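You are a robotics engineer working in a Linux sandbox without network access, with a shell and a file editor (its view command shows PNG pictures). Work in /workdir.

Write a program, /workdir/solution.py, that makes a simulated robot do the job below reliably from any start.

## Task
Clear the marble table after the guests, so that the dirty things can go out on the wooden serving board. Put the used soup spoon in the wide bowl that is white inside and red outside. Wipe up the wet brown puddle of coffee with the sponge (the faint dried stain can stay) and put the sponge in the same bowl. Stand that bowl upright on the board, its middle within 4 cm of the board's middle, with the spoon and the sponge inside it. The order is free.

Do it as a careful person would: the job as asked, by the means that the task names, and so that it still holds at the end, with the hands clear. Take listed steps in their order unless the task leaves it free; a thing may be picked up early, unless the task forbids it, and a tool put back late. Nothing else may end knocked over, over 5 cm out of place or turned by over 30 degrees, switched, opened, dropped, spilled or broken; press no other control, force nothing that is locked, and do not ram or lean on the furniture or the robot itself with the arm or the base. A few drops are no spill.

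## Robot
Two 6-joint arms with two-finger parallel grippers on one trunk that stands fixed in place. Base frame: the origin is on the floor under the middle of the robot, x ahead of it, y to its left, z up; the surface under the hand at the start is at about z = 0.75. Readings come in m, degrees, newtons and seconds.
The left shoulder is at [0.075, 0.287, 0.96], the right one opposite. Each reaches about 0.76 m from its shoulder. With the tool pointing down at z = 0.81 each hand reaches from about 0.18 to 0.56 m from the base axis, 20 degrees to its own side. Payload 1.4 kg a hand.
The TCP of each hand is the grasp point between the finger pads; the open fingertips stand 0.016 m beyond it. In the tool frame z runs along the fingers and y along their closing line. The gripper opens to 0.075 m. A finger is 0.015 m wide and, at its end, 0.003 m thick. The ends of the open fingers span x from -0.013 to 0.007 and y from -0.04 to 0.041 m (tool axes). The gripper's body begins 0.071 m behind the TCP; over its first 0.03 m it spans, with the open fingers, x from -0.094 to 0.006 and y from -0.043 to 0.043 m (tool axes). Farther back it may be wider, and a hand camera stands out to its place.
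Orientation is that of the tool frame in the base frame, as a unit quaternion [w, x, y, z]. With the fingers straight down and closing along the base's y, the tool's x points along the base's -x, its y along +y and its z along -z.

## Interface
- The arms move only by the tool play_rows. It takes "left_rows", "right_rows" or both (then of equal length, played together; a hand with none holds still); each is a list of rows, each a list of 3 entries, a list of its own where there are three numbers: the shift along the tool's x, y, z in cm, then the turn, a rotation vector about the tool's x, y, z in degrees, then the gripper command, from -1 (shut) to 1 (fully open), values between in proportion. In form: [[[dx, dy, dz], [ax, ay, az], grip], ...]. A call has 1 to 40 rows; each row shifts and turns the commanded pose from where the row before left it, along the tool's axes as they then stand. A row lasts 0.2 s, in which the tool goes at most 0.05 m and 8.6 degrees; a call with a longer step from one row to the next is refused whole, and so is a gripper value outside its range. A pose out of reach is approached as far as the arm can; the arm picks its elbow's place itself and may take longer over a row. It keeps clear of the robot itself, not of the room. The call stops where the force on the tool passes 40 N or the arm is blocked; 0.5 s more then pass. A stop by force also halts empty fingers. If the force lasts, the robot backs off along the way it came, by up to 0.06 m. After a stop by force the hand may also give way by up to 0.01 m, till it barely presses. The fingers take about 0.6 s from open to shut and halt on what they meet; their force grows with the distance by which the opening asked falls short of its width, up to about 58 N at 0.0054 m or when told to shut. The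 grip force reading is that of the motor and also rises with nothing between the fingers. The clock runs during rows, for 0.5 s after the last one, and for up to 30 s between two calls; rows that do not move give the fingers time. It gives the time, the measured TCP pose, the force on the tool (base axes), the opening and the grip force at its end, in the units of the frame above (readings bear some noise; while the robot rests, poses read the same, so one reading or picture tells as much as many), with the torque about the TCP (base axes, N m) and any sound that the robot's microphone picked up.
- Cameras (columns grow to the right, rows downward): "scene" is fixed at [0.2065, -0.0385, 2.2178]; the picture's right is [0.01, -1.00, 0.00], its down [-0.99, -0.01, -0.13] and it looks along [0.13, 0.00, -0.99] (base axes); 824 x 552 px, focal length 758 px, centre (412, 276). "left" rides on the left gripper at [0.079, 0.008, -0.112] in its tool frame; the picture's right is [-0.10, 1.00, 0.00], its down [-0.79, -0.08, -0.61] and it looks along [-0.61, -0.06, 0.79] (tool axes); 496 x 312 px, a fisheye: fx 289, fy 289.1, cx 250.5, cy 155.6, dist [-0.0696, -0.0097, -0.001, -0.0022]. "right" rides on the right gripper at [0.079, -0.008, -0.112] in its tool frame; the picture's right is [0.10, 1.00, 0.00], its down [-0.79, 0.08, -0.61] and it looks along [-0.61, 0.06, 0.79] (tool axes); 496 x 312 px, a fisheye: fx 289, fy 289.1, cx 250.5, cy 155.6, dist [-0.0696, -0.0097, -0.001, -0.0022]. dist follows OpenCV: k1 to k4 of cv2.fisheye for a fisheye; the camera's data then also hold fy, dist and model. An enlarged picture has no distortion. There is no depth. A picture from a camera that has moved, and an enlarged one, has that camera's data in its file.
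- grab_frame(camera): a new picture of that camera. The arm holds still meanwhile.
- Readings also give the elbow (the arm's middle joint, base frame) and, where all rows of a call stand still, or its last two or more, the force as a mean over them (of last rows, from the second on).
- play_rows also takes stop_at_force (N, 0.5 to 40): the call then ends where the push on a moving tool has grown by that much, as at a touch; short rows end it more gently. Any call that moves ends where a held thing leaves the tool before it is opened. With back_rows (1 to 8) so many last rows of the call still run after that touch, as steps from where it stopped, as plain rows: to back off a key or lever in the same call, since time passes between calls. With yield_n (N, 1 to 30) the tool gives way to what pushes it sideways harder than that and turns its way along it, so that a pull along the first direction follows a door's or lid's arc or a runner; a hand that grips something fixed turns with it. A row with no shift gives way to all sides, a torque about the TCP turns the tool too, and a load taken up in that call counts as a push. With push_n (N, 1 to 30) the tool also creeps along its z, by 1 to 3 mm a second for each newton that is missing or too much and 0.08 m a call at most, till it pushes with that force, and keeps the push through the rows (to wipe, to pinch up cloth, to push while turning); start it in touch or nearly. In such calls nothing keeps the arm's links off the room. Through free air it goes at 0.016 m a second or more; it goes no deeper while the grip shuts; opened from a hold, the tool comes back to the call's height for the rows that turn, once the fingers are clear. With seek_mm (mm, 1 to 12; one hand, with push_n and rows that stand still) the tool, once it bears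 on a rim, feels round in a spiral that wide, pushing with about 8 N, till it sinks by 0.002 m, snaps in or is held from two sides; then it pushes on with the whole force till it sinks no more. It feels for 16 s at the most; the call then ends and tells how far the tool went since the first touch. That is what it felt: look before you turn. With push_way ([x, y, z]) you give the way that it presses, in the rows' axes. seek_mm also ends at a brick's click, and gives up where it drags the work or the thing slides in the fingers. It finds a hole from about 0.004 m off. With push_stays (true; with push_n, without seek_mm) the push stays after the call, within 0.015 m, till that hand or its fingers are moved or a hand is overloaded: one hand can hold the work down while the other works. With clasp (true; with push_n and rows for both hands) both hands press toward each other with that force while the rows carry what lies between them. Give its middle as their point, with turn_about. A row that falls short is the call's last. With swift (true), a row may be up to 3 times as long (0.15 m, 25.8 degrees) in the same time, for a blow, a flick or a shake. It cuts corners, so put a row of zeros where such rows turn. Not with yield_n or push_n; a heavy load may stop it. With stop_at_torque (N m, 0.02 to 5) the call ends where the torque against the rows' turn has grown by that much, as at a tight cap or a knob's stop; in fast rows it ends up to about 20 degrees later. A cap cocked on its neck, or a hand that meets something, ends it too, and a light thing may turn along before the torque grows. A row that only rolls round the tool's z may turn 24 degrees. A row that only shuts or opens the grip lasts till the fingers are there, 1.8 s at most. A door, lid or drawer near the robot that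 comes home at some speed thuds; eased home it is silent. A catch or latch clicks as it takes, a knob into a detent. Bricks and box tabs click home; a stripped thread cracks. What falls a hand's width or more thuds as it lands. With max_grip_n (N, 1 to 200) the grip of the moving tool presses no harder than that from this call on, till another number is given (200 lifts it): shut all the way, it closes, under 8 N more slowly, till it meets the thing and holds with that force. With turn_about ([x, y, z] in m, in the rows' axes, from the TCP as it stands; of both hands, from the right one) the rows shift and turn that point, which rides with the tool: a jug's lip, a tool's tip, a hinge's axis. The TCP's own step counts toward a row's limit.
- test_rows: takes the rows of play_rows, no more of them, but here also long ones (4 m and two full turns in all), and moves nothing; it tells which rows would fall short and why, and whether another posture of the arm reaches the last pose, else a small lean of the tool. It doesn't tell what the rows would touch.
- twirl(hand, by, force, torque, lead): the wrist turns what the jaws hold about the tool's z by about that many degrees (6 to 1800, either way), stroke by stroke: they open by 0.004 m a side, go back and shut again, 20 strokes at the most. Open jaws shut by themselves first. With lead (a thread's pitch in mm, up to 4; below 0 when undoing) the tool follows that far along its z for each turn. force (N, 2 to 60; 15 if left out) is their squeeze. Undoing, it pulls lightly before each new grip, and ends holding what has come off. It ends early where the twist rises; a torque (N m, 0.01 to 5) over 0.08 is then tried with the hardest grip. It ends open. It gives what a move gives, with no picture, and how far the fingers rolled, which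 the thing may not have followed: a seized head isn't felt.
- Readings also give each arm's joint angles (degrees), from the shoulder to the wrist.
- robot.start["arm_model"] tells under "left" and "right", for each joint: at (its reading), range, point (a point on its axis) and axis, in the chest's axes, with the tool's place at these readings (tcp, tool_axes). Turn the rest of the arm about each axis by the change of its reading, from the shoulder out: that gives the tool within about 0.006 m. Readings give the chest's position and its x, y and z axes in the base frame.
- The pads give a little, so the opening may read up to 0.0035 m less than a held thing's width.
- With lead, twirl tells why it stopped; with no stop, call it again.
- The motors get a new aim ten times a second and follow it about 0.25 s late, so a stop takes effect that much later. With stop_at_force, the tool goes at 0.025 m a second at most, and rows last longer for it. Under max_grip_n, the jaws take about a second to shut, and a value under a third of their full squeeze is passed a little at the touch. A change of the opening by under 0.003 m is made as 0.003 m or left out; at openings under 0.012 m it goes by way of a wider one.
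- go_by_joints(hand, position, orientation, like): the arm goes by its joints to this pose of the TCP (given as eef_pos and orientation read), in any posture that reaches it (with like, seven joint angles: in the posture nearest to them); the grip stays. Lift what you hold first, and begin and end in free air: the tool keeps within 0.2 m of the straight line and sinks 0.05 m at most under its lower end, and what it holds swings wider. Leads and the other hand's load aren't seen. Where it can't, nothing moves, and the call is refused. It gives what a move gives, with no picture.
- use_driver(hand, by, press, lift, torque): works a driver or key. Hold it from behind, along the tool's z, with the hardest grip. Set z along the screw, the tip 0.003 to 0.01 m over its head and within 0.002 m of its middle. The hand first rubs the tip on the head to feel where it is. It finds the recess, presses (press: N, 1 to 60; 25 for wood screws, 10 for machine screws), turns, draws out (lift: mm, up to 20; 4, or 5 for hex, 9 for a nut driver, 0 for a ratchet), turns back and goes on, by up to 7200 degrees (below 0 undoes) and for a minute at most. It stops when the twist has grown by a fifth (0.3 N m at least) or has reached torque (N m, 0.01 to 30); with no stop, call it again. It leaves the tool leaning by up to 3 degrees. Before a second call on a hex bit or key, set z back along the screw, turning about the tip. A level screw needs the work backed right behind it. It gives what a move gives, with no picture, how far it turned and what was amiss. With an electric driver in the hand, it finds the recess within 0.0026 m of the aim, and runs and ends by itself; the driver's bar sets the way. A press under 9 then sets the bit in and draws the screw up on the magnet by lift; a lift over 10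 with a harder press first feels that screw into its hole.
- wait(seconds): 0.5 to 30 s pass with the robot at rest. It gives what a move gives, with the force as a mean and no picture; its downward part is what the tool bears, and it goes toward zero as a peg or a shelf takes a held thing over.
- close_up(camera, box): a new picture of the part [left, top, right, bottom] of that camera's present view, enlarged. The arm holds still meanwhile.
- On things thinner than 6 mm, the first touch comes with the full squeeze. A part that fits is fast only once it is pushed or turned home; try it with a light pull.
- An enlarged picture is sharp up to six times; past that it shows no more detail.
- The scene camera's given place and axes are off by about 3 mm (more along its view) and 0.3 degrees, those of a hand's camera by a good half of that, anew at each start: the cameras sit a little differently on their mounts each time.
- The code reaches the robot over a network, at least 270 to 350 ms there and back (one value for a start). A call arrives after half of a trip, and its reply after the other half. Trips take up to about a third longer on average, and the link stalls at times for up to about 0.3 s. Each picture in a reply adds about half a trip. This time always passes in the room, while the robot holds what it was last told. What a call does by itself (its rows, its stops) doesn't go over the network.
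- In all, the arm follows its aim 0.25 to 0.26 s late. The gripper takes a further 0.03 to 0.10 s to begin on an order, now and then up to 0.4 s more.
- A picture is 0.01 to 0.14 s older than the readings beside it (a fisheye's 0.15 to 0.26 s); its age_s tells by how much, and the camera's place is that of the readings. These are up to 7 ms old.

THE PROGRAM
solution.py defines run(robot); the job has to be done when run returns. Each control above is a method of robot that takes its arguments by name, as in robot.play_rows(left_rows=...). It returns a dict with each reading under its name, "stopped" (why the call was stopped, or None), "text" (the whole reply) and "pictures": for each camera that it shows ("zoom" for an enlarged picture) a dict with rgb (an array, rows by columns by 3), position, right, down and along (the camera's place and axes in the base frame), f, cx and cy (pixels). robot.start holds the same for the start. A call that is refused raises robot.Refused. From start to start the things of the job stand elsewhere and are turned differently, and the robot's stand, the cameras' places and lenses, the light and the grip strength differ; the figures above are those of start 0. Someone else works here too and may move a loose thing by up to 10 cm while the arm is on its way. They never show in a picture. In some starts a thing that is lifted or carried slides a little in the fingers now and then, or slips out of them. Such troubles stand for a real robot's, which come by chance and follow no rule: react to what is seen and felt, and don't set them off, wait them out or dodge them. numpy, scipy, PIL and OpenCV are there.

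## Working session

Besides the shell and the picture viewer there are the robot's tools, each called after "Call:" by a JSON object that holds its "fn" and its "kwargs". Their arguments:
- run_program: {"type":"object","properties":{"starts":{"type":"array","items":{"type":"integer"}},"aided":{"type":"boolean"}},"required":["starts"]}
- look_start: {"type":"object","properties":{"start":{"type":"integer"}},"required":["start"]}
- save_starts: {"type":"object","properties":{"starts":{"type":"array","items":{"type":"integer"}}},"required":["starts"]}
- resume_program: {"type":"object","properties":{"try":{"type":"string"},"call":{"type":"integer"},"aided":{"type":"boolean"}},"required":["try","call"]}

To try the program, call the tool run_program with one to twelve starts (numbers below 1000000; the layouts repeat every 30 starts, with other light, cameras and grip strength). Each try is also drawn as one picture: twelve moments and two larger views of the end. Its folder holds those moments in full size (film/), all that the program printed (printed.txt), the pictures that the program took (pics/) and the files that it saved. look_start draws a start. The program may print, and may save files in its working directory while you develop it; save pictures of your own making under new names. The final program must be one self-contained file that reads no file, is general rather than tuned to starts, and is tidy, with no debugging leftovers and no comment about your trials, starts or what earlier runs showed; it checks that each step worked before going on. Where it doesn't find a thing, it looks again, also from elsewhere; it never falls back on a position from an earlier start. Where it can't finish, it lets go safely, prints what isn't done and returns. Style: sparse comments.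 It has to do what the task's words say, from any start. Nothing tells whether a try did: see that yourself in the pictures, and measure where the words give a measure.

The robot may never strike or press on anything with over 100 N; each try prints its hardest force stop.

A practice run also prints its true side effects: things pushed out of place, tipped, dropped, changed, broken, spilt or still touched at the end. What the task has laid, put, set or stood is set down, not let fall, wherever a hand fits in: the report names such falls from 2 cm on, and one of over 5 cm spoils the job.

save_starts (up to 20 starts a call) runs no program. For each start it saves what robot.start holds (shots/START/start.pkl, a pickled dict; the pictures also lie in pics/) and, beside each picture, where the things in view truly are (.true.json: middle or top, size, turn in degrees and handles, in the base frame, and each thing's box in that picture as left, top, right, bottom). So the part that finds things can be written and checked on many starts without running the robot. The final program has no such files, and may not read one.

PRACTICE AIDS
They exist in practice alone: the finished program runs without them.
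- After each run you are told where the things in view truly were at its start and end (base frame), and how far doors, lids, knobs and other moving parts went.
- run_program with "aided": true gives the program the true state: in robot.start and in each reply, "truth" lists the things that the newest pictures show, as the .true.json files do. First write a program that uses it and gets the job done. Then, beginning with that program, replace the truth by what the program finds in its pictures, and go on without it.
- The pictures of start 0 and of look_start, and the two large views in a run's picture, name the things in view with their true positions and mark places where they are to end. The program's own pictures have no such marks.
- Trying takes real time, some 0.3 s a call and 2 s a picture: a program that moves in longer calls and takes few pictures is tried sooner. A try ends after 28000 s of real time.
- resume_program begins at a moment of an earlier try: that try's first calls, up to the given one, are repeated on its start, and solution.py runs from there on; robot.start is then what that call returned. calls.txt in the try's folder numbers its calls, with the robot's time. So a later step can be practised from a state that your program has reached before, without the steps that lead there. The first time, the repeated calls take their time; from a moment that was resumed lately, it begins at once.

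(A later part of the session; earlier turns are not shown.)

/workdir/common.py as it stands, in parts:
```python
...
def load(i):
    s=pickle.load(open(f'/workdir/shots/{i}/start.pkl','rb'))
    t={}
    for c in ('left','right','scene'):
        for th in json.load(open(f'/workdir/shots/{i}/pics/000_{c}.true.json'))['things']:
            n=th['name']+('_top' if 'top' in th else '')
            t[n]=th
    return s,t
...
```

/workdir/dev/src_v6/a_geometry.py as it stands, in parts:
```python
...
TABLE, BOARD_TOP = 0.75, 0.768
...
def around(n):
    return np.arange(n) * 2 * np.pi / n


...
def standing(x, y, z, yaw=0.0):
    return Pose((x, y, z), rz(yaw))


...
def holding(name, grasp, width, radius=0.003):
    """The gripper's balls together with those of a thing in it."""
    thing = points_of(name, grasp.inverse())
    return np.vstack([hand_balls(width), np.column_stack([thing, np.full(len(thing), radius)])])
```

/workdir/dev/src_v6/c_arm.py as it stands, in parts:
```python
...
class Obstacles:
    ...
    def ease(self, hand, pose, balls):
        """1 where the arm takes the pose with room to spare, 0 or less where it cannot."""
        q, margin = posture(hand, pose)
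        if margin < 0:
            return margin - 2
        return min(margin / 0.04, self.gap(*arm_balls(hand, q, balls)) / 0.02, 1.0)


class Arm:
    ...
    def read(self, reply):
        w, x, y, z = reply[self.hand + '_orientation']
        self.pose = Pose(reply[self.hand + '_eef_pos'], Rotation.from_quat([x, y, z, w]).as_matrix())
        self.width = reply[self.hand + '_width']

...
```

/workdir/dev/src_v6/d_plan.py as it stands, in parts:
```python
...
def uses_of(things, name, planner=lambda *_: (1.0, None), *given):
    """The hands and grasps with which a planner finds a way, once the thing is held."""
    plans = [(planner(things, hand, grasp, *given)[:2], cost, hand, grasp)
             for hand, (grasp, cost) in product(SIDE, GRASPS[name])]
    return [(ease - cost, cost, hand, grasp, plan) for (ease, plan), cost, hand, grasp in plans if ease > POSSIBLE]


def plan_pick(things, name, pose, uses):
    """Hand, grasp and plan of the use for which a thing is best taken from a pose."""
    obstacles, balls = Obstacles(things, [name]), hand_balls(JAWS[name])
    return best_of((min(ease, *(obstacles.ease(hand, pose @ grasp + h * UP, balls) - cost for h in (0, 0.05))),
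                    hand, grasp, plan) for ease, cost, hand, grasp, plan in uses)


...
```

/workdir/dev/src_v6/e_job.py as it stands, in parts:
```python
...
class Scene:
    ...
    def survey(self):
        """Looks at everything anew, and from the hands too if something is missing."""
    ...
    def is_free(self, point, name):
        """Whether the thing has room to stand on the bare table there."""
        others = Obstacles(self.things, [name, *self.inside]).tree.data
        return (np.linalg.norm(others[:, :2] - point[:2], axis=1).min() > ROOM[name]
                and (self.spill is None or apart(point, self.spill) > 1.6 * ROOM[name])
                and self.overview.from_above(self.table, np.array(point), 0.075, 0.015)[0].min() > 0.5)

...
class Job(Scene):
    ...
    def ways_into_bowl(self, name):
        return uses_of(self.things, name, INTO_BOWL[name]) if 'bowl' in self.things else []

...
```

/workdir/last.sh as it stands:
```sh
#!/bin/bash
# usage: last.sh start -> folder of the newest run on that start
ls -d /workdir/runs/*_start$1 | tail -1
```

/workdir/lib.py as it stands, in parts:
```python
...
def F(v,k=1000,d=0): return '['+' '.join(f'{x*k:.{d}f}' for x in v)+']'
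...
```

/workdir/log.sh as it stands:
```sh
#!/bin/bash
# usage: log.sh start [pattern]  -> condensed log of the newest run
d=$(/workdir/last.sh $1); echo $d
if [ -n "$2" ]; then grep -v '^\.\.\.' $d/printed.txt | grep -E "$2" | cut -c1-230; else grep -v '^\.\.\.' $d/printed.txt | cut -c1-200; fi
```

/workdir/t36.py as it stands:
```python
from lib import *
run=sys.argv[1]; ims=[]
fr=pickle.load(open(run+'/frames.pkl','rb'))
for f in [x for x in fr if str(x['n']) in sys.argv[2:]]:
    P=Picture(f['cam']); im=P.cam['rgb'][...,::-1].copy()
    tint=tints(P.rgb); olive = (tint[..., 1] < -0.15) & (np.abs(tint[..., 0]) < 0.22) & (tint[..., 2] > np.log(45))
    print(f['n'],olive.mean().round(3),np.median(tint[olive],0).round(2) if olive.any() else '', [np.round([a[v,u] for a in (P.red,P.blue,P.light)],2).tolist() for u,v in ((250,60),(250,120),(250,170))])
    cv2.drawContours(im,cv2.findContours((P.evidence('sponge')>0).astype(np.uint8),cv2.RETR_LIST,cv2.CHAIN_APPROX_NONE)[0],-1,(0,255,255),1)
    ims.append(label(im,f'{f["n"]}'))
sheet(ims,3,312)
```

Call:
{"fn": "run_program", "kwargs": {"starts": [162,192,150,151,152,153,154,155,156,157,161,163], "aided": true}}

```text
start 162: the program ran to its end; ended at 282 s after 154 calls; force stops 0; side effects: none; picture: runs/056_start162/film.png
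truly, at the start (base frame, m): soup spoon middle [0.399, -0.092, 0.759], turned -64.0 degrees; noodle bowl middle [0.545, 0.028, 0.792], turned 44.0 degrees; sponge middle [0.476, 0.289, 0.766]; wooden serving board top [0.73, -0.114, 0.768], turned -125.0 degrees; wooden serving board middle [0.73, -0.114, 0.759], turned -125.0 degrees
truly, at the end (base frame, m): soup spoon middle [0.808, -0.067, 0.837], turned -133.0 degrees; noodle bowl middle [0.748, -0.106, 0.81], turned 25.0 degrees; sponge middle [0.761, -0.108, 0.818]; wooden serving board top [0.73, -0.114, 0.768], turned -125.0 degrees
........................................................................................................................................................................................................................................................................................................................................................................................................................................................................................................................................................................................................................................................................................................................................................................................................................................................................................................................................................................................................................................................................................................................................................................................................................................................................................................................................................................................................................................................................................................................................................................................................................................................................................................................................................................................................................................................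...........................................................................................................................................................................................................................................................................................................................................................................................................................................................................................................................................................................................................................................................................................................................................

start 192: the program ran to its end; ended at 433 s after 252 calls; force stops 0; side effects: none; picture: runs/056_start192/film.png
truly, at the start (base frame, m): soup spoon middle [0.399, -0.092, 0.759], turned -64.0 degrees; noodle bowl middle [0.545, 0.028, 0.792], turned 44.0 degrees; sponge middle [0.476, 0.289, 0.766]; wooden serving board top [0.73, -0.114, 0.768], turned -125.0 degrees
truly, at the end (base frame, m): soup spoon middle [0.449, -0.055, 0.759], turned -75.0 degrees; noodle bowl middle [0.545, 0.028, 0.792], turned 44.0 degrees; sponge middle [0.552, 0.027, 0.798]; wooden serving board top [0.73, -0.114, 0.768], turned -125.0 degrees
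................................................................................................................................................................................................................................................................................................................................................................................................................................................................................................................................................................................................................................................................................................................................................................................................................................................................................................................................................................................................................................................................................................................................................................................................................................................................................................................................................................................................................................................................................................................................................................................................................................................................................................................................................................................................................................................................................................................................................................................................................................................................................................................................................................................................................................................................................................................................................................................................................................................................................................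...................................................................................................

start 150: the program ran to its end; ended at 296 s after 168 calls; force stops 0; side effects: none; picture: runs/056_start150/film.png
truly, at the start (base frame, m): soup spoon middle [0.303, 0.024, 0.759], turned -121.0 degrees; noodle bowl middle [0.596, -0.012, 0.792], turned 85.0 degrees; sponge middle [0.676, 0.177, 0.766]; wooden serving board top [0.52, -0.222, 0.768], turned 176.0 degrees; wooden serving board middle [0.52, -0.222, 0.759], turned 176.0 degrees
truly, at the end (base frame, m): soup spoon middle [0.527, -0.167, 0.831], turned -118.0 degrees; noodle bowl middle [0.518, -0.224, 0.81], turned 74.0 degrees; sponge middle [0.519, -0.232, 0.823]
.............................................................................................................................................................................................................................................................................................................................................................................................................................................................................................................................................................................................................................................................................................................................................................................................................................................................................................................................................................................................................................................................................................................................................................................................................................................................................................................................................................................................................................................................................................................................................................................................................................................................................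......................................................................................................................................................................................................................................................................................................................................................................................................................................................................................................................................................................................................................................................................................................................................................................................................................................................................................................................

start 151: the program ran to its end; ended at 302 s after 171 calls; force stops 0; side effects: none; picture: runs/056_start151/film.png
truly, at the start (base frame, m): soup spoon middle [0.352, 0.027, 0.759], turned -54.0 degrees; noodle bowl middle [0.628, 0.006, 0.792], turned 126.0 degrees; sponge middle [0.688, 0.264, 0.766]; wooden serving board top [0.446, -0.249, 0.768], turned 2.0 degrees; wooden serving board middle [0.446, -0.249, 0.759], turned 2.0 degrees
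truly, at the end (base frame, m): soup spoon middle [0.446, -0.186, 0.829], turned -115.0 degrees; noodle bowl middle [0.439, -0.236, 0.81], turned 113.0 degrees; sponge middle [0.441, -0.25, 0.835]; wooden serving board top [0.446, -0.249, 0.768], turned 2.0 degrees; wooden serving board middle [0.446, -0.249, 0.759], turned 2.0 degrees
...........................................................................................................................................................................................................................................................................................................................................................................................................................................................................................................................................................................................................................................................................................................................................................................................................................................................................................................................................................................................................................................................................................................................................................................................................................................................................................................................................................................................................................................................................................................................................................................................................................................................................................................................................................................................................................................................................................................................................................................................................................................................................................................................................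........................................................................................................................................................................................................................................................................................................................................................................................................................................................

start 152: the program ran to its end; ended at 314 s after 182 calls; force stops 0; side effects: none; picture: runs/056_start152/film.png
truly, at the start (base frame, m): soup spoon middle [0.313, -0.025, 0.759], turned -12.0 degrees; noodle bowl middle [0.555, 0.019, 0.792], turned 87.0 degrees; sponge middle [0.63, 0.207, 0.766]; wooden serving board top [0.528, -0.264, 0.768], turned -1.0 degrees; wooden serving board middle [0.528, -0.264, 0.759], turned -1.0 degrees
truly, at the end (base frame, m): soup spoon middle [0.582, -0.281, 0.832], turned 156.0 degrees; noodle bowl middle [0.532, -0.252, 0.81], turned 57.0 degrees; sponge middle [0.53, -0.242, 0.825]; wooden serving board middle [0.528, -0.264, 0.759], turned -1.0 degrees
...................................................................................................................................................................................................................................................................................................................................................................................................................................................................................................................................................................................................................................................................................................................................................................................................................................................................................................................................................................................................................................................................................................................................................................................................................................................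................................................................................................................................................................................................................................................................................................................................................................................................................................................................................................................................................................................................................................................................................................................................................................................................................................................................................................................................................................................................................................................................................................................................................................................................................................................................................................................................................

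start 153: the program ran to its end; ended at 255 s after 156 calls; force stops 0; side effects: none; picture: runs/056_start153/film.png
truly, at the start (base frame, m): soup spoon middle [0.36, 0.072, 0.759], turned 55.0 degrees; noodle bowl middle [0.579, 0.045, 0.792], turned -2.0 degrees; sponge middle [0.582, 0.217, 0.766]; wooden serving board top [0.417, -0.249, 0.768], turned 18.0 degrees; wooden serving board middle [0.417, -0.249, 0.759], turned 18.0 degrees
truly, at the end (base frame, m): soup spoon middle [0.427, -0.206, 0.829], turned -96.0 degrees; noodle bowl middle [0.419, -0.254, 0.81], turned -35.0 degrees; sponge middle [0.422, -0.26, 0.827]; wooden serving board middle [0.417, -0.249, 0.759], turned 18.0 degrees
..............................................................................................................................................................................................................................................................................................................................................................................................................................................................................................................................................................................................................................................................................................................................................................................................................................................................................................................................................................................................................................................................................................................................................................................................................................................................................................................................................................................................................................................................................................................................................................................................................................................................................................................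.....................................................................................................................................................................................................................................................................................................................................................................................................................................................................................................................................................................................................................................................................................................................................................................................................................................................................................

start 154: the program ran to its end; ended at 289 s after 170 calls; force stops 0; side effects: none; picture: runs/056_start154/film.png
truly, at the start (base frame, m): soup spoon middle [0.292, 0.008, 0.759], turned -93.0 degrees; noodle bowl middle [0.613, -0.009, 0.792], turned 179.0 degrees; sponge middle [0.653, 0.259, 0.766]; wooden serving board top [0.522, -0.304, 0.768], turned 19.0 degrees; wooden serving board middle [0.522, -0.304, 0.759], turned 19.0 degrees
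truly, at the end (base frame, m): soup spoon middle [0.55, -0.255, 0.832], turned -121.0 degrees; noodle bowl middle [0.521, -0.306, 0.81], turned 149.0 degrees; sponge middle [0.519, -0.318, 0.826]; wooden serving board middle [0.522, -0.304, 0.759], turned 19.0 degrees
...............................................................................................................................................................................................................................................................................................................................................................................................................................................................................................................................................................................................................................................................................................................................................................................................................................................................................................................................................................................................................................................................................................................................................................................................................................................................................................................................................................................................................................................................................................................................................................................................................................................................................................................................................................................................................................................................................................................................................................................................................................................................................................................................................................................................................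....................................................................................................................................................................................................................................................................................................................................................................................

start 155: the program ran to its end; ended at 289 s after 164 calls; force stops 0; side effects: none; picture: runs/056_start155/film.png
truly, at the start (base frame, m): soup spoon middle [0.333, 0.076, 0.759], turned 97.0 degrees; noodle bowl middle [0.654, 0.026, 0.792], turned 149.0 degrees; sponge middle [0.636, 0.245, 0.766]; wooden serving board top [0.551, -0.219, 0.768], turned 8.0 degrees; wooden serving board middle [0.551, -0.219, 0.759], turned 8.0 degrees
truly, at the end (base frame, m): soup spoon middle [0.568, -0.274, 0.836], turned 96.0 degrees; noodle bowl middle [0.557, -0.207, 0.81], turned 137.0 degrees; sponge middle [0.563, -0.194, 0.818]
.................................................................................................................................................................................................................................................................................................................................................................................................................................................................................................................................................................................................................................................................................................................................................................................................................................................................................................................................................................................................................................................................................................................................................................................................................................................................................................................................................................................................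..................................................................................................................................................................................................................................................................................................................................................................................................................................................................................................................................................................................................................................................................................................................................................................................................................................................................................................................................................................................................................................................................................................................................................................................................

start 156: the program ran to its end; ended at 286 s after 161 calls; force stops 0; side effects: none; picture: runs/056_start156/film.png
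truly, at the start (base frame, m): soup spoon middle [0.339, -0.037, 0.759], turned -57.0 degrees; noodle bowl middle [0.499, 0.083, 0.792], turned -46.0 degrees; sponge middle [0.525, 0.309, 0.766]; wooden serving board top [0.624, -0.173, 0.768], turned 43.0 degrees
truly, at the end (base frame, m): soup spoon middle [0.666, -0.162, 0.829], turned 160.0 degrees; noodle bowl middle [0.617, -0.159, 0.81], turned -73.0 degrees; sponge middle [0.609, -0.158, 0.834]
.........................................................................................................................................................................................................................................................................................................................................................................................................................................................................................................................................................................................................................................................................................................................................................................................................................................................................................................................................................................................................................................................................................................................................................................................................................................................................................................................................................................................................................................................................................................................................................................................................................................................................................................................................................................................................................................................................................................................................................................................................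..........................................................................................................................................................................................................................................................................................................................................................................................................................................................................................................................................................................................

start 157: the program ran to its end; ended at 306 s after 184 calls; force stops 0; side effects: none; picture: runs/056_start157/film.png
truly, at the start (base frame, m): soup spoon middle [0.411, 0.025, 0.759], turned 90.0 degrees; noodle bowl middle [0.553, 0.024, 0.792], turned -8.0 degrees; sponge middle [0.533, 0.215, 0.766]; wooden serving board top [0.414, -0.205, 0.768], turned 171.0 degrees; wooden serving board middle [0.414, -0.205, 0.759], turned 171.0 degrees
truly, at the end (base frame, m): soup spoon middle [0.455, -0.247, 0.83], turned 125.0 degrees; noodle bowl middle [0.436, -0.196, 0.81], turned -23.0 degrees; sponge middle [0.427, -0.196, 0.825]; wooden serving board top [0.414, -0.205, 0.768], turned 171.0 degrees; wooden serving board middle [0.414, -0.205, 0.759], turned 171.0 degrees
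................................................................................................................................................................................................................................................................................................................................................................................................................................................................................................................................................................................................................................................................................................................................................................................................................................................................................................................................................................................................................................................................................................................................................................................................................................................................................................................................................................................................................................................................................................................................................................................................................................................................................................................................................................................................................................................................................................................................................................................................................................................................................................................................................................................................................................................................................................................................................................................................................................................................................................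...................................................................................................

start 161: the program ran to its end; ended at 296 s after 167 calls; force stops 0; side effects: none; picture: runs/056_start161/film.png
truly, at the start (base frame, m): soup spoon middle [0.331, 0.029, 0.759], turned 127.0 degrees; noodle bowl middle [0.586, 0.029, 0.792], turned 41.0 degrees; sponge middle [0.606, 0.338, 0.766]; wooden serving board top [0.522, -0.252, 0.768], turned 169.0 degrees; wooden serving board middle [0.522, -0.252, 0.759], turned 169.0 degrees
truly, at the end (base frame, m): soup spoon middle [0.542, -0.194, 0.832], turned -120.0 degrees; noodle bowl middle [0.522, -0.25, 0.81], turned 10.0 degrees; sponge middle [0.523, -0.259, 0.825]; wooden serving board middle [0.522, -0.252, 0.759], turned 169.0 degrees
....................................................................................................................................................................................................................................................................................................................................................................................................................................................................................................................................................................................................................................................................................................................................................................................................................................................................................................................................................................................................................................................................................................................................................................................................................................................................................................................................................................................................................................................................................................................................................................................................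...............................................................................................................................................................................................................................................................................................................................................................................................................................................................................................................................................................................................................................................................................................................................................................................................................................................................................................................................................................................................

start 163: the program ran to its end; ended at 368 s after 224 calls; force stops 0; side effects: none; picture: runs/056_start163/film.png
truly, at the start (base frame, m): soup spoon middle [0.381, 0.059, 0.759], turned 165.0 degrees; noodle bowl middle [0.602, -0.002, 0.792], turned -7.0 degrees; sponge middle [0.597, 0.299, 0.766]; wooden serving board top [0.448, -0.256, 0.768], turned -172.0 degrees; wooden serving board middle [0.448, -0.256, 0.759], turned -172.0 degrees
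truly, at the end (base frame, m): soup spoon middle [0.47, -0.196, 0.833], turned -120.0 degrees; noodle bowl middle [0.45, -0.255, 0.81], turned -14.0 degrees; sponge middle [0.45, -0.264, 0.823]; wooden serving board middle [0.448, -0.256, 0.759], turned -172.0 degrees
...............................................................................................................................................................................................................................................................................................................................................................................................................................................................................................................................................................................................................................................................................................................................................................................................................................................................................................................................................................................................................................................................................................................................................................................................................................................................................................................................................................................................................................................................................................................................................................................................................................................................................................................................................................................................................................................................................................................................................................................................................................................................................................................................................................................................................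....................................................................................................................................................................................................................................................................................................................................................................................
```

```bash
cd /workdir && for d in runs/056_*; do echo $d: $(grep -v '^[#=. -]' $d/printed.txt | tr '\n' ';' | cut -c1-400) $(grep foam $d/printed.txt | awk 'NR%2==0{printf "%s/%s ", $4, $6}'); done; ./log.sh 192 | grep -v 'touch_down' | cut -c1-210 | head -120
```

```text
runs/056_start150: All done.;; 352/0.55 449/0.53
runs/056_start151: All done.;; 348/0.54 682/0.54
runs/056_start152: the right arm was stopped: stopped in row 4 (right hand): the held thing left the tool; the commanded pose is now the measured one;All done.;; 356/0.55 518/0.55
runs/056_start153: All done.;; 362/0.58 510/0.53
runs/056_start154: All done.;; 346/0.54 503/0.54
runs/056_start155: All done.;; 354/0.56 244/0.46
runs/056_start156: the spoon is not where it was;All done.;; 456/0.54 313/0.53
runs/056_start157: All done.;; 450/0.59 484/0.55
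runs/056_start161: All done.;; 346/0.55 448/0.54
runs/056_start162: All done.;; 564/0.51 439/0.58
runs/056_start163: All done.;; 309/0.54 525/0.55 572/0.54
runs/056_start192: the spoon is not where it was;Not done: put the spoon in the bowl; stand the bowl on the middle of the board;; 403/0.59 879/0.72 871/0.71
/workdir/runs/056_start192
#1 3s l travel<park p[200 449 1001] err[-0 -1 1] rot[0.1 -0.3 -0.0] F[2 1 2] w74.9 g0 
#2 6s r travel<park p[199 -449 1001] err[-1 1 1] rot[-0.3 -0.1 0.0] F[5 -4 4] w74.9 g0 
#3 pic scene survey spoon[399 -92 759]t0y-64 bowl[545 28 792]t0y44 sponge[476 289 766]top0.782
#4 pic zoom look_into_bowl
#5 pic zoom survey
== survey {'bowl': ('[544 20 750]', 0), 'board': ('[727 -121 750]', 55), 'sponge': ('[472 281 750]', 165), 'spoon': ('[397 -98 750]', -64)} in  coffee 6110 sponge 
   bowl:1.56 board:0.93 bowl:1.48 handle:0.02 sponge:0.00 edge:0.00 sponge:0.97 edge:0.96 spoon:0.92 
-- plan_pick spoon ease 1.00 right 0.0s uses 24 best 1.00
-- plan_pick spoon ease 0.53 left 0.0s uses 9 best 0.58
#6 15s l travel<approach p[392 -94 844] err[-4 1 -0] rot[0.1 0.2 -0.1] F[-4 4 1] w49.9 g0 
#7 17s l line<approach p[393 -95 816] err[-3 1 1] rot[0.0 0.4 -0.2] F[-1 1 2] w49.9 g0 
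#8 pic left sight spoon[448 -62 759]t17y-71 board[730 -114 759]t0y-125
   found [446 -42 750] yaw -73 shift [49 56] sure 0.67
the spoon is not where it was
#9 19s l jaws<recover p[394 -95 813] err[-2 1 -2] rot[0.2 0.3 -0.3] F[-2 1 1] w74.9 g0 
#10 21s l recover<run p[385 -69 884] err[2 -1 -2] rot[0.1 -0.0 0.3] F[3 -4 0] w74.9 g0 
#11 26s l travel<park p[200 449 1001] err[-0 -1 1] rot[0.2 0.1 0.3] F[2 0 1] w74.9 g0 
#12 pic scene survey
#13 pic zoom look_into_bowl
#14 pic zoom survey
== survey {'bowl': ('[544 20 750]', 0), 'board': ('[727 -121 750]', 55), 'sponge': ('[473 281 750]', 165), 'spoon': ('[446 -68 750]', -73)} in  coffee 6112 sponge 
   bowl:1.56 board:0.93 bowl:1.48 handle:0.02 sponge:0.00 edge:0.00 sponge:0.97 edge:0.96 spoon:0.87 
-- plan_pick spoon ease 0.49 right 0.0s uses 24 best 1.00
-- plan_pick spoon ease -0.63 right 0.0s uses 9 best 0.58
#15 33s r travel<approach p[448 -77 847] err[-1 1 1] rot[0.1 -0.3 0.1] F[-8 -3 1] w49.9 g0 
#16 35s r line<approach p[448 -78 817] err[-1 0 1] rot[-0.1 0.1 0.1] F[-2 -1 1] w49.9 g0 
#17 pic right sight
   found [448 -55 750] yaw -72 shift [2 13] sure 0.76
#18 36s r line<approach p[453 -67 794] err[2 -1 0] rot[0.0 -0.0 -0.1] F[-7 -3 1] w49.9 g0 
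#19 pic right sight
   found [447 -54 750] yaw -72 shift [-1 2] sure 0.65
#22 41s r line<ease_off p[449 -64 772] err[-1 -0 3] rot[0.3 0.1 -0.1] F[5 -1 -1] w49.9 g0 
#23 44s r jaws<close_on p[447 -62 771] err[-2 2 3] rot[0.4 -0.0 0.1] F[0 0 -1] w5.8 g26 
#24 46s r line<take p[447 -63 799] err[-3 1 -4] rot[0.2 0.5 0.1] F[2 -0 -2] w5.8 g26 
#25 50s r travel<lay_aside p[448 -62 808] err[-1 2 -0] rot[0.2 0.3 -0.2] F[1 0 -0] w5.8 g27 
#26 52s r line<set_down p[449 -62 792] err[-1 2 -1] rot[0.2 0.2 -0.2] F[-1 0 2] w5.8 g27 
#31 58s r line<ease_off p[448 -63 772] err[-2 1 1] rot[-0.0 0.3 0.1] F[-2 -1 0] w5.8 g26 
#32 60s r jaws<let_go p[449 -63 772] err[-1 1 2] rot[0.0 0.0 -0.0] F[4 1 -2] w49.6 g0 
#33 62s r line<set_down p[448 -64 799] err[-1 0 -1] rot[-0.1 0.5 0.0] F[-1 0 -2] w49.6 g0 
#34 64s r line<set_down p[449 -64 850] err[-1 -0 -0] rot[-0.1 0.5 0.0] F[-3 -0 -2] w49.6 g0 
#35 68s r travel<park p[200 -451 1000] err[-1 -1 0] rot[-0.3 0.1 -0.2] F[4 -3 2] w49.6 g0 
#36 pic scene survey
#37 pic zoom look_into_bowl
#38 pic zoom survey
== survey {'bowl': ('[544 20 750]', 0), 'board': ('[727 -121 750]', 55), 'sponge': ('[472 281 750]', 164), 'spoon': ('[446 -68 750]', -73)} in  coffee 6109 sponge 
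   bowl:1.55 board:0.93 bowl:1.48 handle:0.02 sponge:0.00 edge:0.00 sponge:0.97 edge:0.96 spoon:0.88 
-- plan_pick spoon ease 0.49 right 0.0s uses 24 best 1.00
-- plan_pick spoon ease -0.63 right 0.0s uses 9 best 0.58
#39 74s r travel<approach p[450 -78 844] err[0 0 -2] rot[-0.0 -0.1 0.3] F[-3 -2 1] w49.6 g0 
#40 76s r line<approach p[448 -77 815] err[-1 1 -1] rot[-0.0 -0.1 0.1] F[-3 0 2] w49.6 g0 
#41 pic right sight
   found [448 -55 750] yaw -72 shift [2 13] sure 0.74
#42 77s r line<approach p[452 -67 796] err[1 -2 1] rot[-0.0 -0.3 -0.3] F[-4 -2 1] w49.6 g0 
#43 pic right sight
   found [447 -55 750] yaw -72 shift [-1 -0] sure 0.65
#46 82s r line<ease_off p[450 -65 772] err[-0 0 4] rot[0.0 0.6 -0.2] F[5 1 -2] w49.6 g0 
#47 86s r jaws<close_on p[451 -65 772] err[1 0 3] rot[0.2 0.2 -0.1] F[1 -0 -0] w5.4 g27 
#48 87s r line<take p[448 -66 799] err[-2 -1 -4] rot[-0.1 0.9 -0.1] F[-1 -0 -3] w5.4 g27 
#49 92s r travel<lay_aside p[449 -65 809] err[-1 1 1] rot[0.1 0.4 0.0] F[-2 -1 0] w5.4 g27 
#50 93s r line<set_down p[449 -65 793] err[-2 1 0] rot[0.1 0.2 -0.0] F[1 -0 0] w5.4 g27 
#55 99s r line<ease_off p[449 -64 772] err[-1 2 2] rot[0.2 0.3 0.1] F[2 1 -1] w5.4 g27 
#56 101s r jaws<let_go p[450 -64 772] err[0 1 2] rot[0.3 0.1 0.0] F[-1 0 -0] w49.9 g0 
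#57 103s r line<set_down p[450 -64 798] err[0 1 -2] rot[0.1 0.5 -0.0] F[-0 1 -2] w49.9 g0 
#58 105s r line<set_down p[451 -64 850] err[1 1 -1] rot[0.1 0.5 -0.0] F[-0 0 -2] w49.9 g0 
#59 108s r travel<park p[198 -450 1001] err[-2 0 1] rot[-0.4 0.0 -0.2] F[3 -3 2] w49.9 g0 
#60 pic scene survey spoon[450 -59 759]t0y-72
#61 pic zoom look_into_bowl
#62 pic zoom survey
== survey {'bowl': ('[544 20 750]', 0), 'board': ('[727 -121 750]', 55), 'sponge': ('[473 281 750]', 165), 'spoon': ('[448 -65 750]', -72)} in  coffee 6109 sponge 
   bowl:1.56 board:0.92 bowl:1.47 handle:0.02 sponge:0.00 edge:0.00 sponge:0.97 edge:0.96 spoon:0.93 
-- plan_pick spoon ease 0.31 right 0.0s uses 24 best 1.00
-- plan_pick spoon ease -0.69 left 0.0s uses 9 best 0.58
#63 115s r travel<approach p[453 -75 846] err[2 0 0] rot[-0.3 -0.2 -0.0] F[-8 -2 1] w49.9 g0 
#64 116s r line<approach p[451 -74 816] err[-0 1 -0] rot[-0.3 -0.2 0.1] F[-1 -1 2] w49.9 g0 
#65 pic right sight
   found [450 -51 750] yaw -71 shift [2 14] sure 0.79
#66 118s r line<approach p[453 -62 794] err[-0 -1 -0] rot[0.1 0.2 -0.1] F[-4 -2 1] w49.9 g0 
#67 pic right sight
   found [449 -52 750] yaw -71 shift [-1 -1] sure 0.76
#70 123s r line<ease_off p[452 -62 772] err[-1 0 4] rot[0.1 0.5 -0.1] F[-7 -2 2] w49.9 g0 
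#71 127s r jaws<close_on p[453 -61 772] err[0 1 4] rot[0.3 0.2 -0.1] F[0 0 -0] w5.4 g27 
#72 128s r line<take p[451 -62 801] err[-1 0 -2] rot[0.1 0.5 -0.1] F[-1 0 -4] w5.4 g27 
#73 133s r travel<lay_aside p[448 -63 807] err[-4 -1 -2] rot[-0.1 1.3 -0.3] F[-3 -1 1] w5.4 g27 
#74 134s r line<set_down p[452 -62 793] err[-0 0 1] rot[0.3 0.2 -0.2] F[-0 1 1] w5.4 g27 
#79 140s r line<ease_off p[452 -61 774] err[-1 1 2] rot[0.3 0.3 -0.0] F[6 2 -3] w5.4 g27 
#80 142s r jaws<let_go p[453 -61 773] err[0 1 2] rot[0.3 0.0 -0.1] F[1 0 -1] w49.9 g0 
#81 144s r line<set_down p[452 -61 799] err[-1 1 -2] rot[0.1 0.4 -0.1] F[-0 0 -2] w49.9 g0 
#82 146s r line<set_down p[452 -61 850] err[-1 1 -1] rot[0.1 0.4 -0.1] F[1 -0 -2] w49.9 g0 
#83 150s r travel<park p[199 -450 1001] err[-1 -0 1] rot[-0.3 -0.2 -0.2] F[4 -3 2] w49.9 g0 
#84 pic scene survey spoon[449 -59 759]t4y-73
#85 pic zoom look_into_bowl
#86 pic zoom survey
== survey {'bowl': ('[544 20 750]', 0), 'board': ('[727 -121 750]', 55), 'sponge': ('[472 281 750]', 164), 'spoon': ('[447 -65 750]', -73)} in  coffee 6107 sponge 
   bowl:1.56 board:0.92 bowl:1.48 handle:0.02 sponge:0.00 edge:0.00 sponge:0.97 edge:0.96 spoon:0.90 
-- plan_pick spoon ease 0.36 right 0.0s uses 24 best 1.00
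-- plan_pick spoon ease -0.68 right 0.0s uses 9 best 0.58
#87 157s r travel<approach p[450 -75 846] err[0 0 0] rot[0.1 -0.3 0.0] F[-7 -2 1] w49.9 g0 
#88 158s r line<approach p[450 -75 816] err[0 0 -0] rot[0.0 -0.0 0.0] F[-1 -0 1] w49.9 g0 
#89 pic right sight
   found [450 -53 750] yaw -73 shift [3 12] sure 0.76
#90 160s r line<approach p[453 -65 794] err[0 -2 0] rot[0.1 0.2 -0.1] F[-5 -1 2] w49.9 g0 
#91 pic right sight
   found [448 -52 750] yaw -73 shift [-1 1] sure 0.72
#94 165s r line<ease_off p[451 -60 772] err[-0 3 3] rot[0.1 -0.1 -0.2] F[-3 -1 0] w49.9 g0 
#95 169s r jaws<close_on p[453 -58 773] err[2 4 5] rot[0.3 -0.4 -0.1] F[3 -1 0] w5.8 g27 
#96 170s r line<take p[448 -60 800] err[-3 2 -3] rot[-0.1 0.7 -0.0] F[1 0 -3] w5.8 g27 
#97 175s r travel<lay_aside p[450 -60 809] err[-1 2 1] rot[0.1 0.2 0.1] F[-8 -2 2] w5.8 g27 
#98 176s r line<set_down p[449 -61 792] err[-2 1 -1] rot[0.1 0.1 -0.1] F[0 0 2] w5.8 g27 
#103 182s r line<ease_off p[450 -61 774] err[-1 1 2] rot[0.2 0.7 -0.1] F[-4 -1 -0] w5.8 g27 
#104 184s r jaws<let_go p[450 -60 774] err[-1 2 3] rot[0.3 0.5 -0.1] F[-0 0 -0] w49.6 g0 
#105 186s r line<set_down p[451 -61 800] err[0 1 -1] rot[0.1 0.8 -0.2] F[1 1 -2] w49.6 g0 
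#106 188s r line<set_down p[451 -60 850] err[-0 2 -1] rot[0.3 0.5 -0.0] F[-0 1 -2] w49.6 g0 
#107 191s r travel<park p[201 -448 1000] err[1 2 0] rot[-0.3 0.1 -0.1] F[2 -3 2] w49.6 g0 
#108 pic scene survey spoon[448 -59 759]t13y-75
#109 pic zoom look_into_bowl
#110 pic zoom survey
== survey {'bowl': ('[544 20 750]', 0), 'board': ('[727 -121 750]', 55), 'sponge': ('[473 281 750]', 165), 'spoon': ('[447 -64 750]', -73)} in  coffee 6111 sponge 
   bowl:1.56 board:0.92 bowl:1.48 handle:0.02 sponge:0.00 edge:0.00 sponge:0.97 edge:0.96 spoon:0.90 
-- plan_pick spoon ease 0.34 right 0.0s uses 24 best 1.00
```

View /workdir/runs/056_start192/film.png

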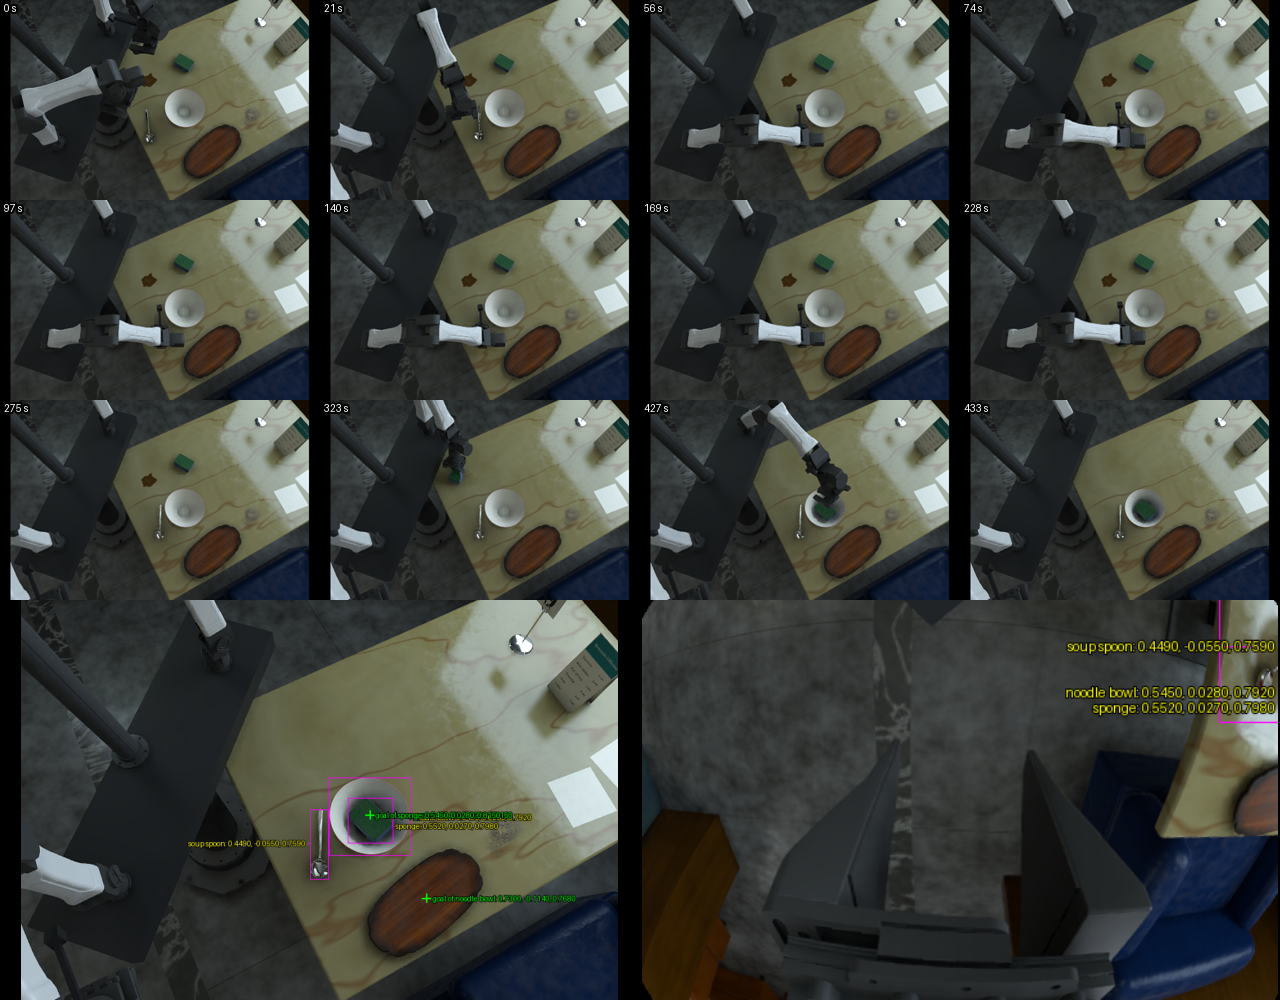

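```bash
cd /workdir && ./log.sh 192 | awk '/^#22[5-9] /{f=1} f' | grep -v touch_down | cut -c1-200; cat > t37.py <<'E'
from lib import *
exec(open('/workdir/src/e_job.py').read())
class Fake:
    def __init__(s,fr,n):
        s.fr=[f for f in fr if f['n']>=n]; s.start=s.fr[0]['last']
    def grab_frame(s,camera): return {'pictures':{camera:s.fr.pop(0)['cam']}}
    def close_up(s,camera,box): return {'pictures':{'zoom':s.fr.pop(0)['cam']}}
def job_at(run,n):
    J=Job(Fake(pickle.load(open(run+'/frames.pkl','rb')),n)); J.survey(); return J
if __name__=='__main__':
    J=job_at('runs/056_start192',12)
    th=J.things; print({k:F(v.p) for k,v in th.items()},F(J.spill))
    uses=J.ways_into_bowl('spoon'); print([(round(u[0],2),u[2]) for u in uses])
    e,hand,grasp,_=plan_pick(th,'spoon',th['spoon'],uses_of(th,'spoon'))
    ob,balls=Obstacles(th,['spoon']),holding('spoon',grasp,.05)
    for x in np.arange(.26,.6,.04):
        row=''
        for y in np.arange(.38,-.35,-.04):
            p=(x,y,TABLE)
            if not J.is_free(p,'spoon'): row+='    -    '; continue
            es=[(ob.ease(hand,standing(*p,a)@grasp,balls),plan_pick(th,'spoon',standing(*p,a),uses)[0]) for a in around(8)]
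            b=max(es,key=min); row+=f'{b[0]:4.1f}/{b[1]:4.1f}'
        print(f'{x:.2f}',row)
E
python3 t37.py
```

```text
#232 407s l line<ease_off p[542 39 807] err[4 -2 1] rot[-0.3 -0.6 0.1] F[1 -0 -4] w38.1 g7 
#233 408s l jaws<let_go p[542 38 808] err[4 -2 3] rot[-0.2 -0.8 -0.0] F[3 -2 -1] w74.9 g0 
#234 410s l line<leave_sponge p[545 45 808] err[3 -2 3] rot[-0.2 -0.5 0.2] F[-1 -1 -2] w74.9 g0 
#235 411s l line<leave_sponge p[537 32 809] err[3 -1 3] rot[-0.1 -0.8 0.3] F[9 -4 -2] w74.9 g0 
#236 413s l line<leave_sponge p[541 38 808] err[3 -3 3] rot[0.1 -0.7 0.4] F[-5 2 0] w74.9 g0 
#237 414s l line<leave_sponge p[542 39 853] err[4 -2 3] rot[-0.2 -0.8 0.1] F[-7 2 -2] w74.9 g0 
#238 pic left g sponge[551 27 798]top0.821
   foam 1051 both 300 iou 0.23
#239 415s l line<leave_sponge p[551 55 857] err[3 -1 2] rot[-0.2 -0.5 0.2] F[1 -2 -1] w74.9 g0 
#240 pic left g
   foam 1041 both 879 iou 0.72
#241 419s l line<leave_sponge p[548 48 814] err[4 -2 9] rot[-0.3 -1.5 0.4] F[-1 1 3] w74.9 g0 
#242 421s l line<leave_sponge p[538 30 813] err[6 0 8] rot[-0.1 -1.7 0.6] F[0 1 -0] w74.9 g0 
#243 422s l line<leave_sponge p[542 37 813] err[4 -4 7] rot[-0.2 -1.5 0.3] F[-6 2 -1] w74.9 g0 
#244 423s l line<leave_sponge p[541 37 853] err[3 -3 3] rot[-0.0 -0.9 0.2] F[0 -1 -2] w74.9 g0 
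#245 pic left g sponge[552 27 798]top0.823
   foam 1073 both 877 iou 0.71
#246 425s l line<leave_sponge p[551 54 858] err[4 -1 3] rot[-0.1 -0.8 0.5] F[-3 1 -3] w74.9 g0 
#247 pic left g
   foam 1029 both 871 iou 0.71
#248 427s l line<set_down p[551 55 906] err[4 -1 1] rot[-0.0 -0.6 0.5] F[-2 1 -3] w74.9 g0 
#249 431s l travel<park p[201 451 998] err[1 1 -2] rot[0.4 -0.1 0.7] F[1 1 1] w74.9 g0 
#250 pic scene survey
#251 pic zoom look_into_bowl
#252 pic zoom survey
== survey {'bowl': ('[544 20 750]', 0), 'board': ('[727 -121 750]', 55), 'sponge': ('[551 15 795]', 152), 'spoon': ('[447 -61 750]', -74)} in {'sponge'} coffee None sponge 
   bowl:1.58 board:0.93 bowl:1.49 handle:0.07 sponge:0.99 edge:1.00 spoon:0.89 
Not done: put the spoon in the bowl; stand the bowl on the middle of the board

{'bowl': '[544 20 750]', 'board': '[727 -121 750]', 'sponge': '[473 281 750]', 'spoon': '[446 -68 750]'} [323 132 750]
[(np.float64(0.19), 'left'), (np.float64(0.15), 'left'), (np.float64(0.53), 'left'), (np.float64(0.55), 'left'), (np.float64(0.58), 'left'), (np.float64(0.07), 'right'), (np.float64(0.2), 'right'), (np.float64(0.07), 'right'), (np.float64(0.45), 'right')]
0.26     -        -        -        -        -        -        -        -        -        -        -        -        -        -        -        -        -        -        -    
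0.30     -        -        -        -        -        -        -        -        -        -        -        -        -        -        -        -        -        -        -    
0.34     -        -        -        -        -        -        -        -        -        -        -        -        -        -        -        -        -        -        -    
0.38     -        -        -        -        -        -        -        -        -        -        -        -        -        -        -        -        -        -        -    
0.42     -        -        -        -        -        -        -        -        -        -        -        -        -        -        -        -        -        -        -    
0.46     -        -        -        -        -        -        -        -        -        -        -        -        -        -        -        -        -        -        -    
0.50     -        -        -        -        -        -        -        -        -        -        -        -        -        -        -        -        -        -        -    
0.54     -        -        -        -        -        -        -        -        -        -        -        -        -        -        -        -        -        -        -    
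0.58 -2.2/-2.1    -        -        -        -        -        -        -        -        -        -        -        -        -        -        -        -        -        -    
```

```bash
cd /workdir && python3 t36.py runs/056_start192 238 240 247 >/dev/null
```

```text
(no output)
```

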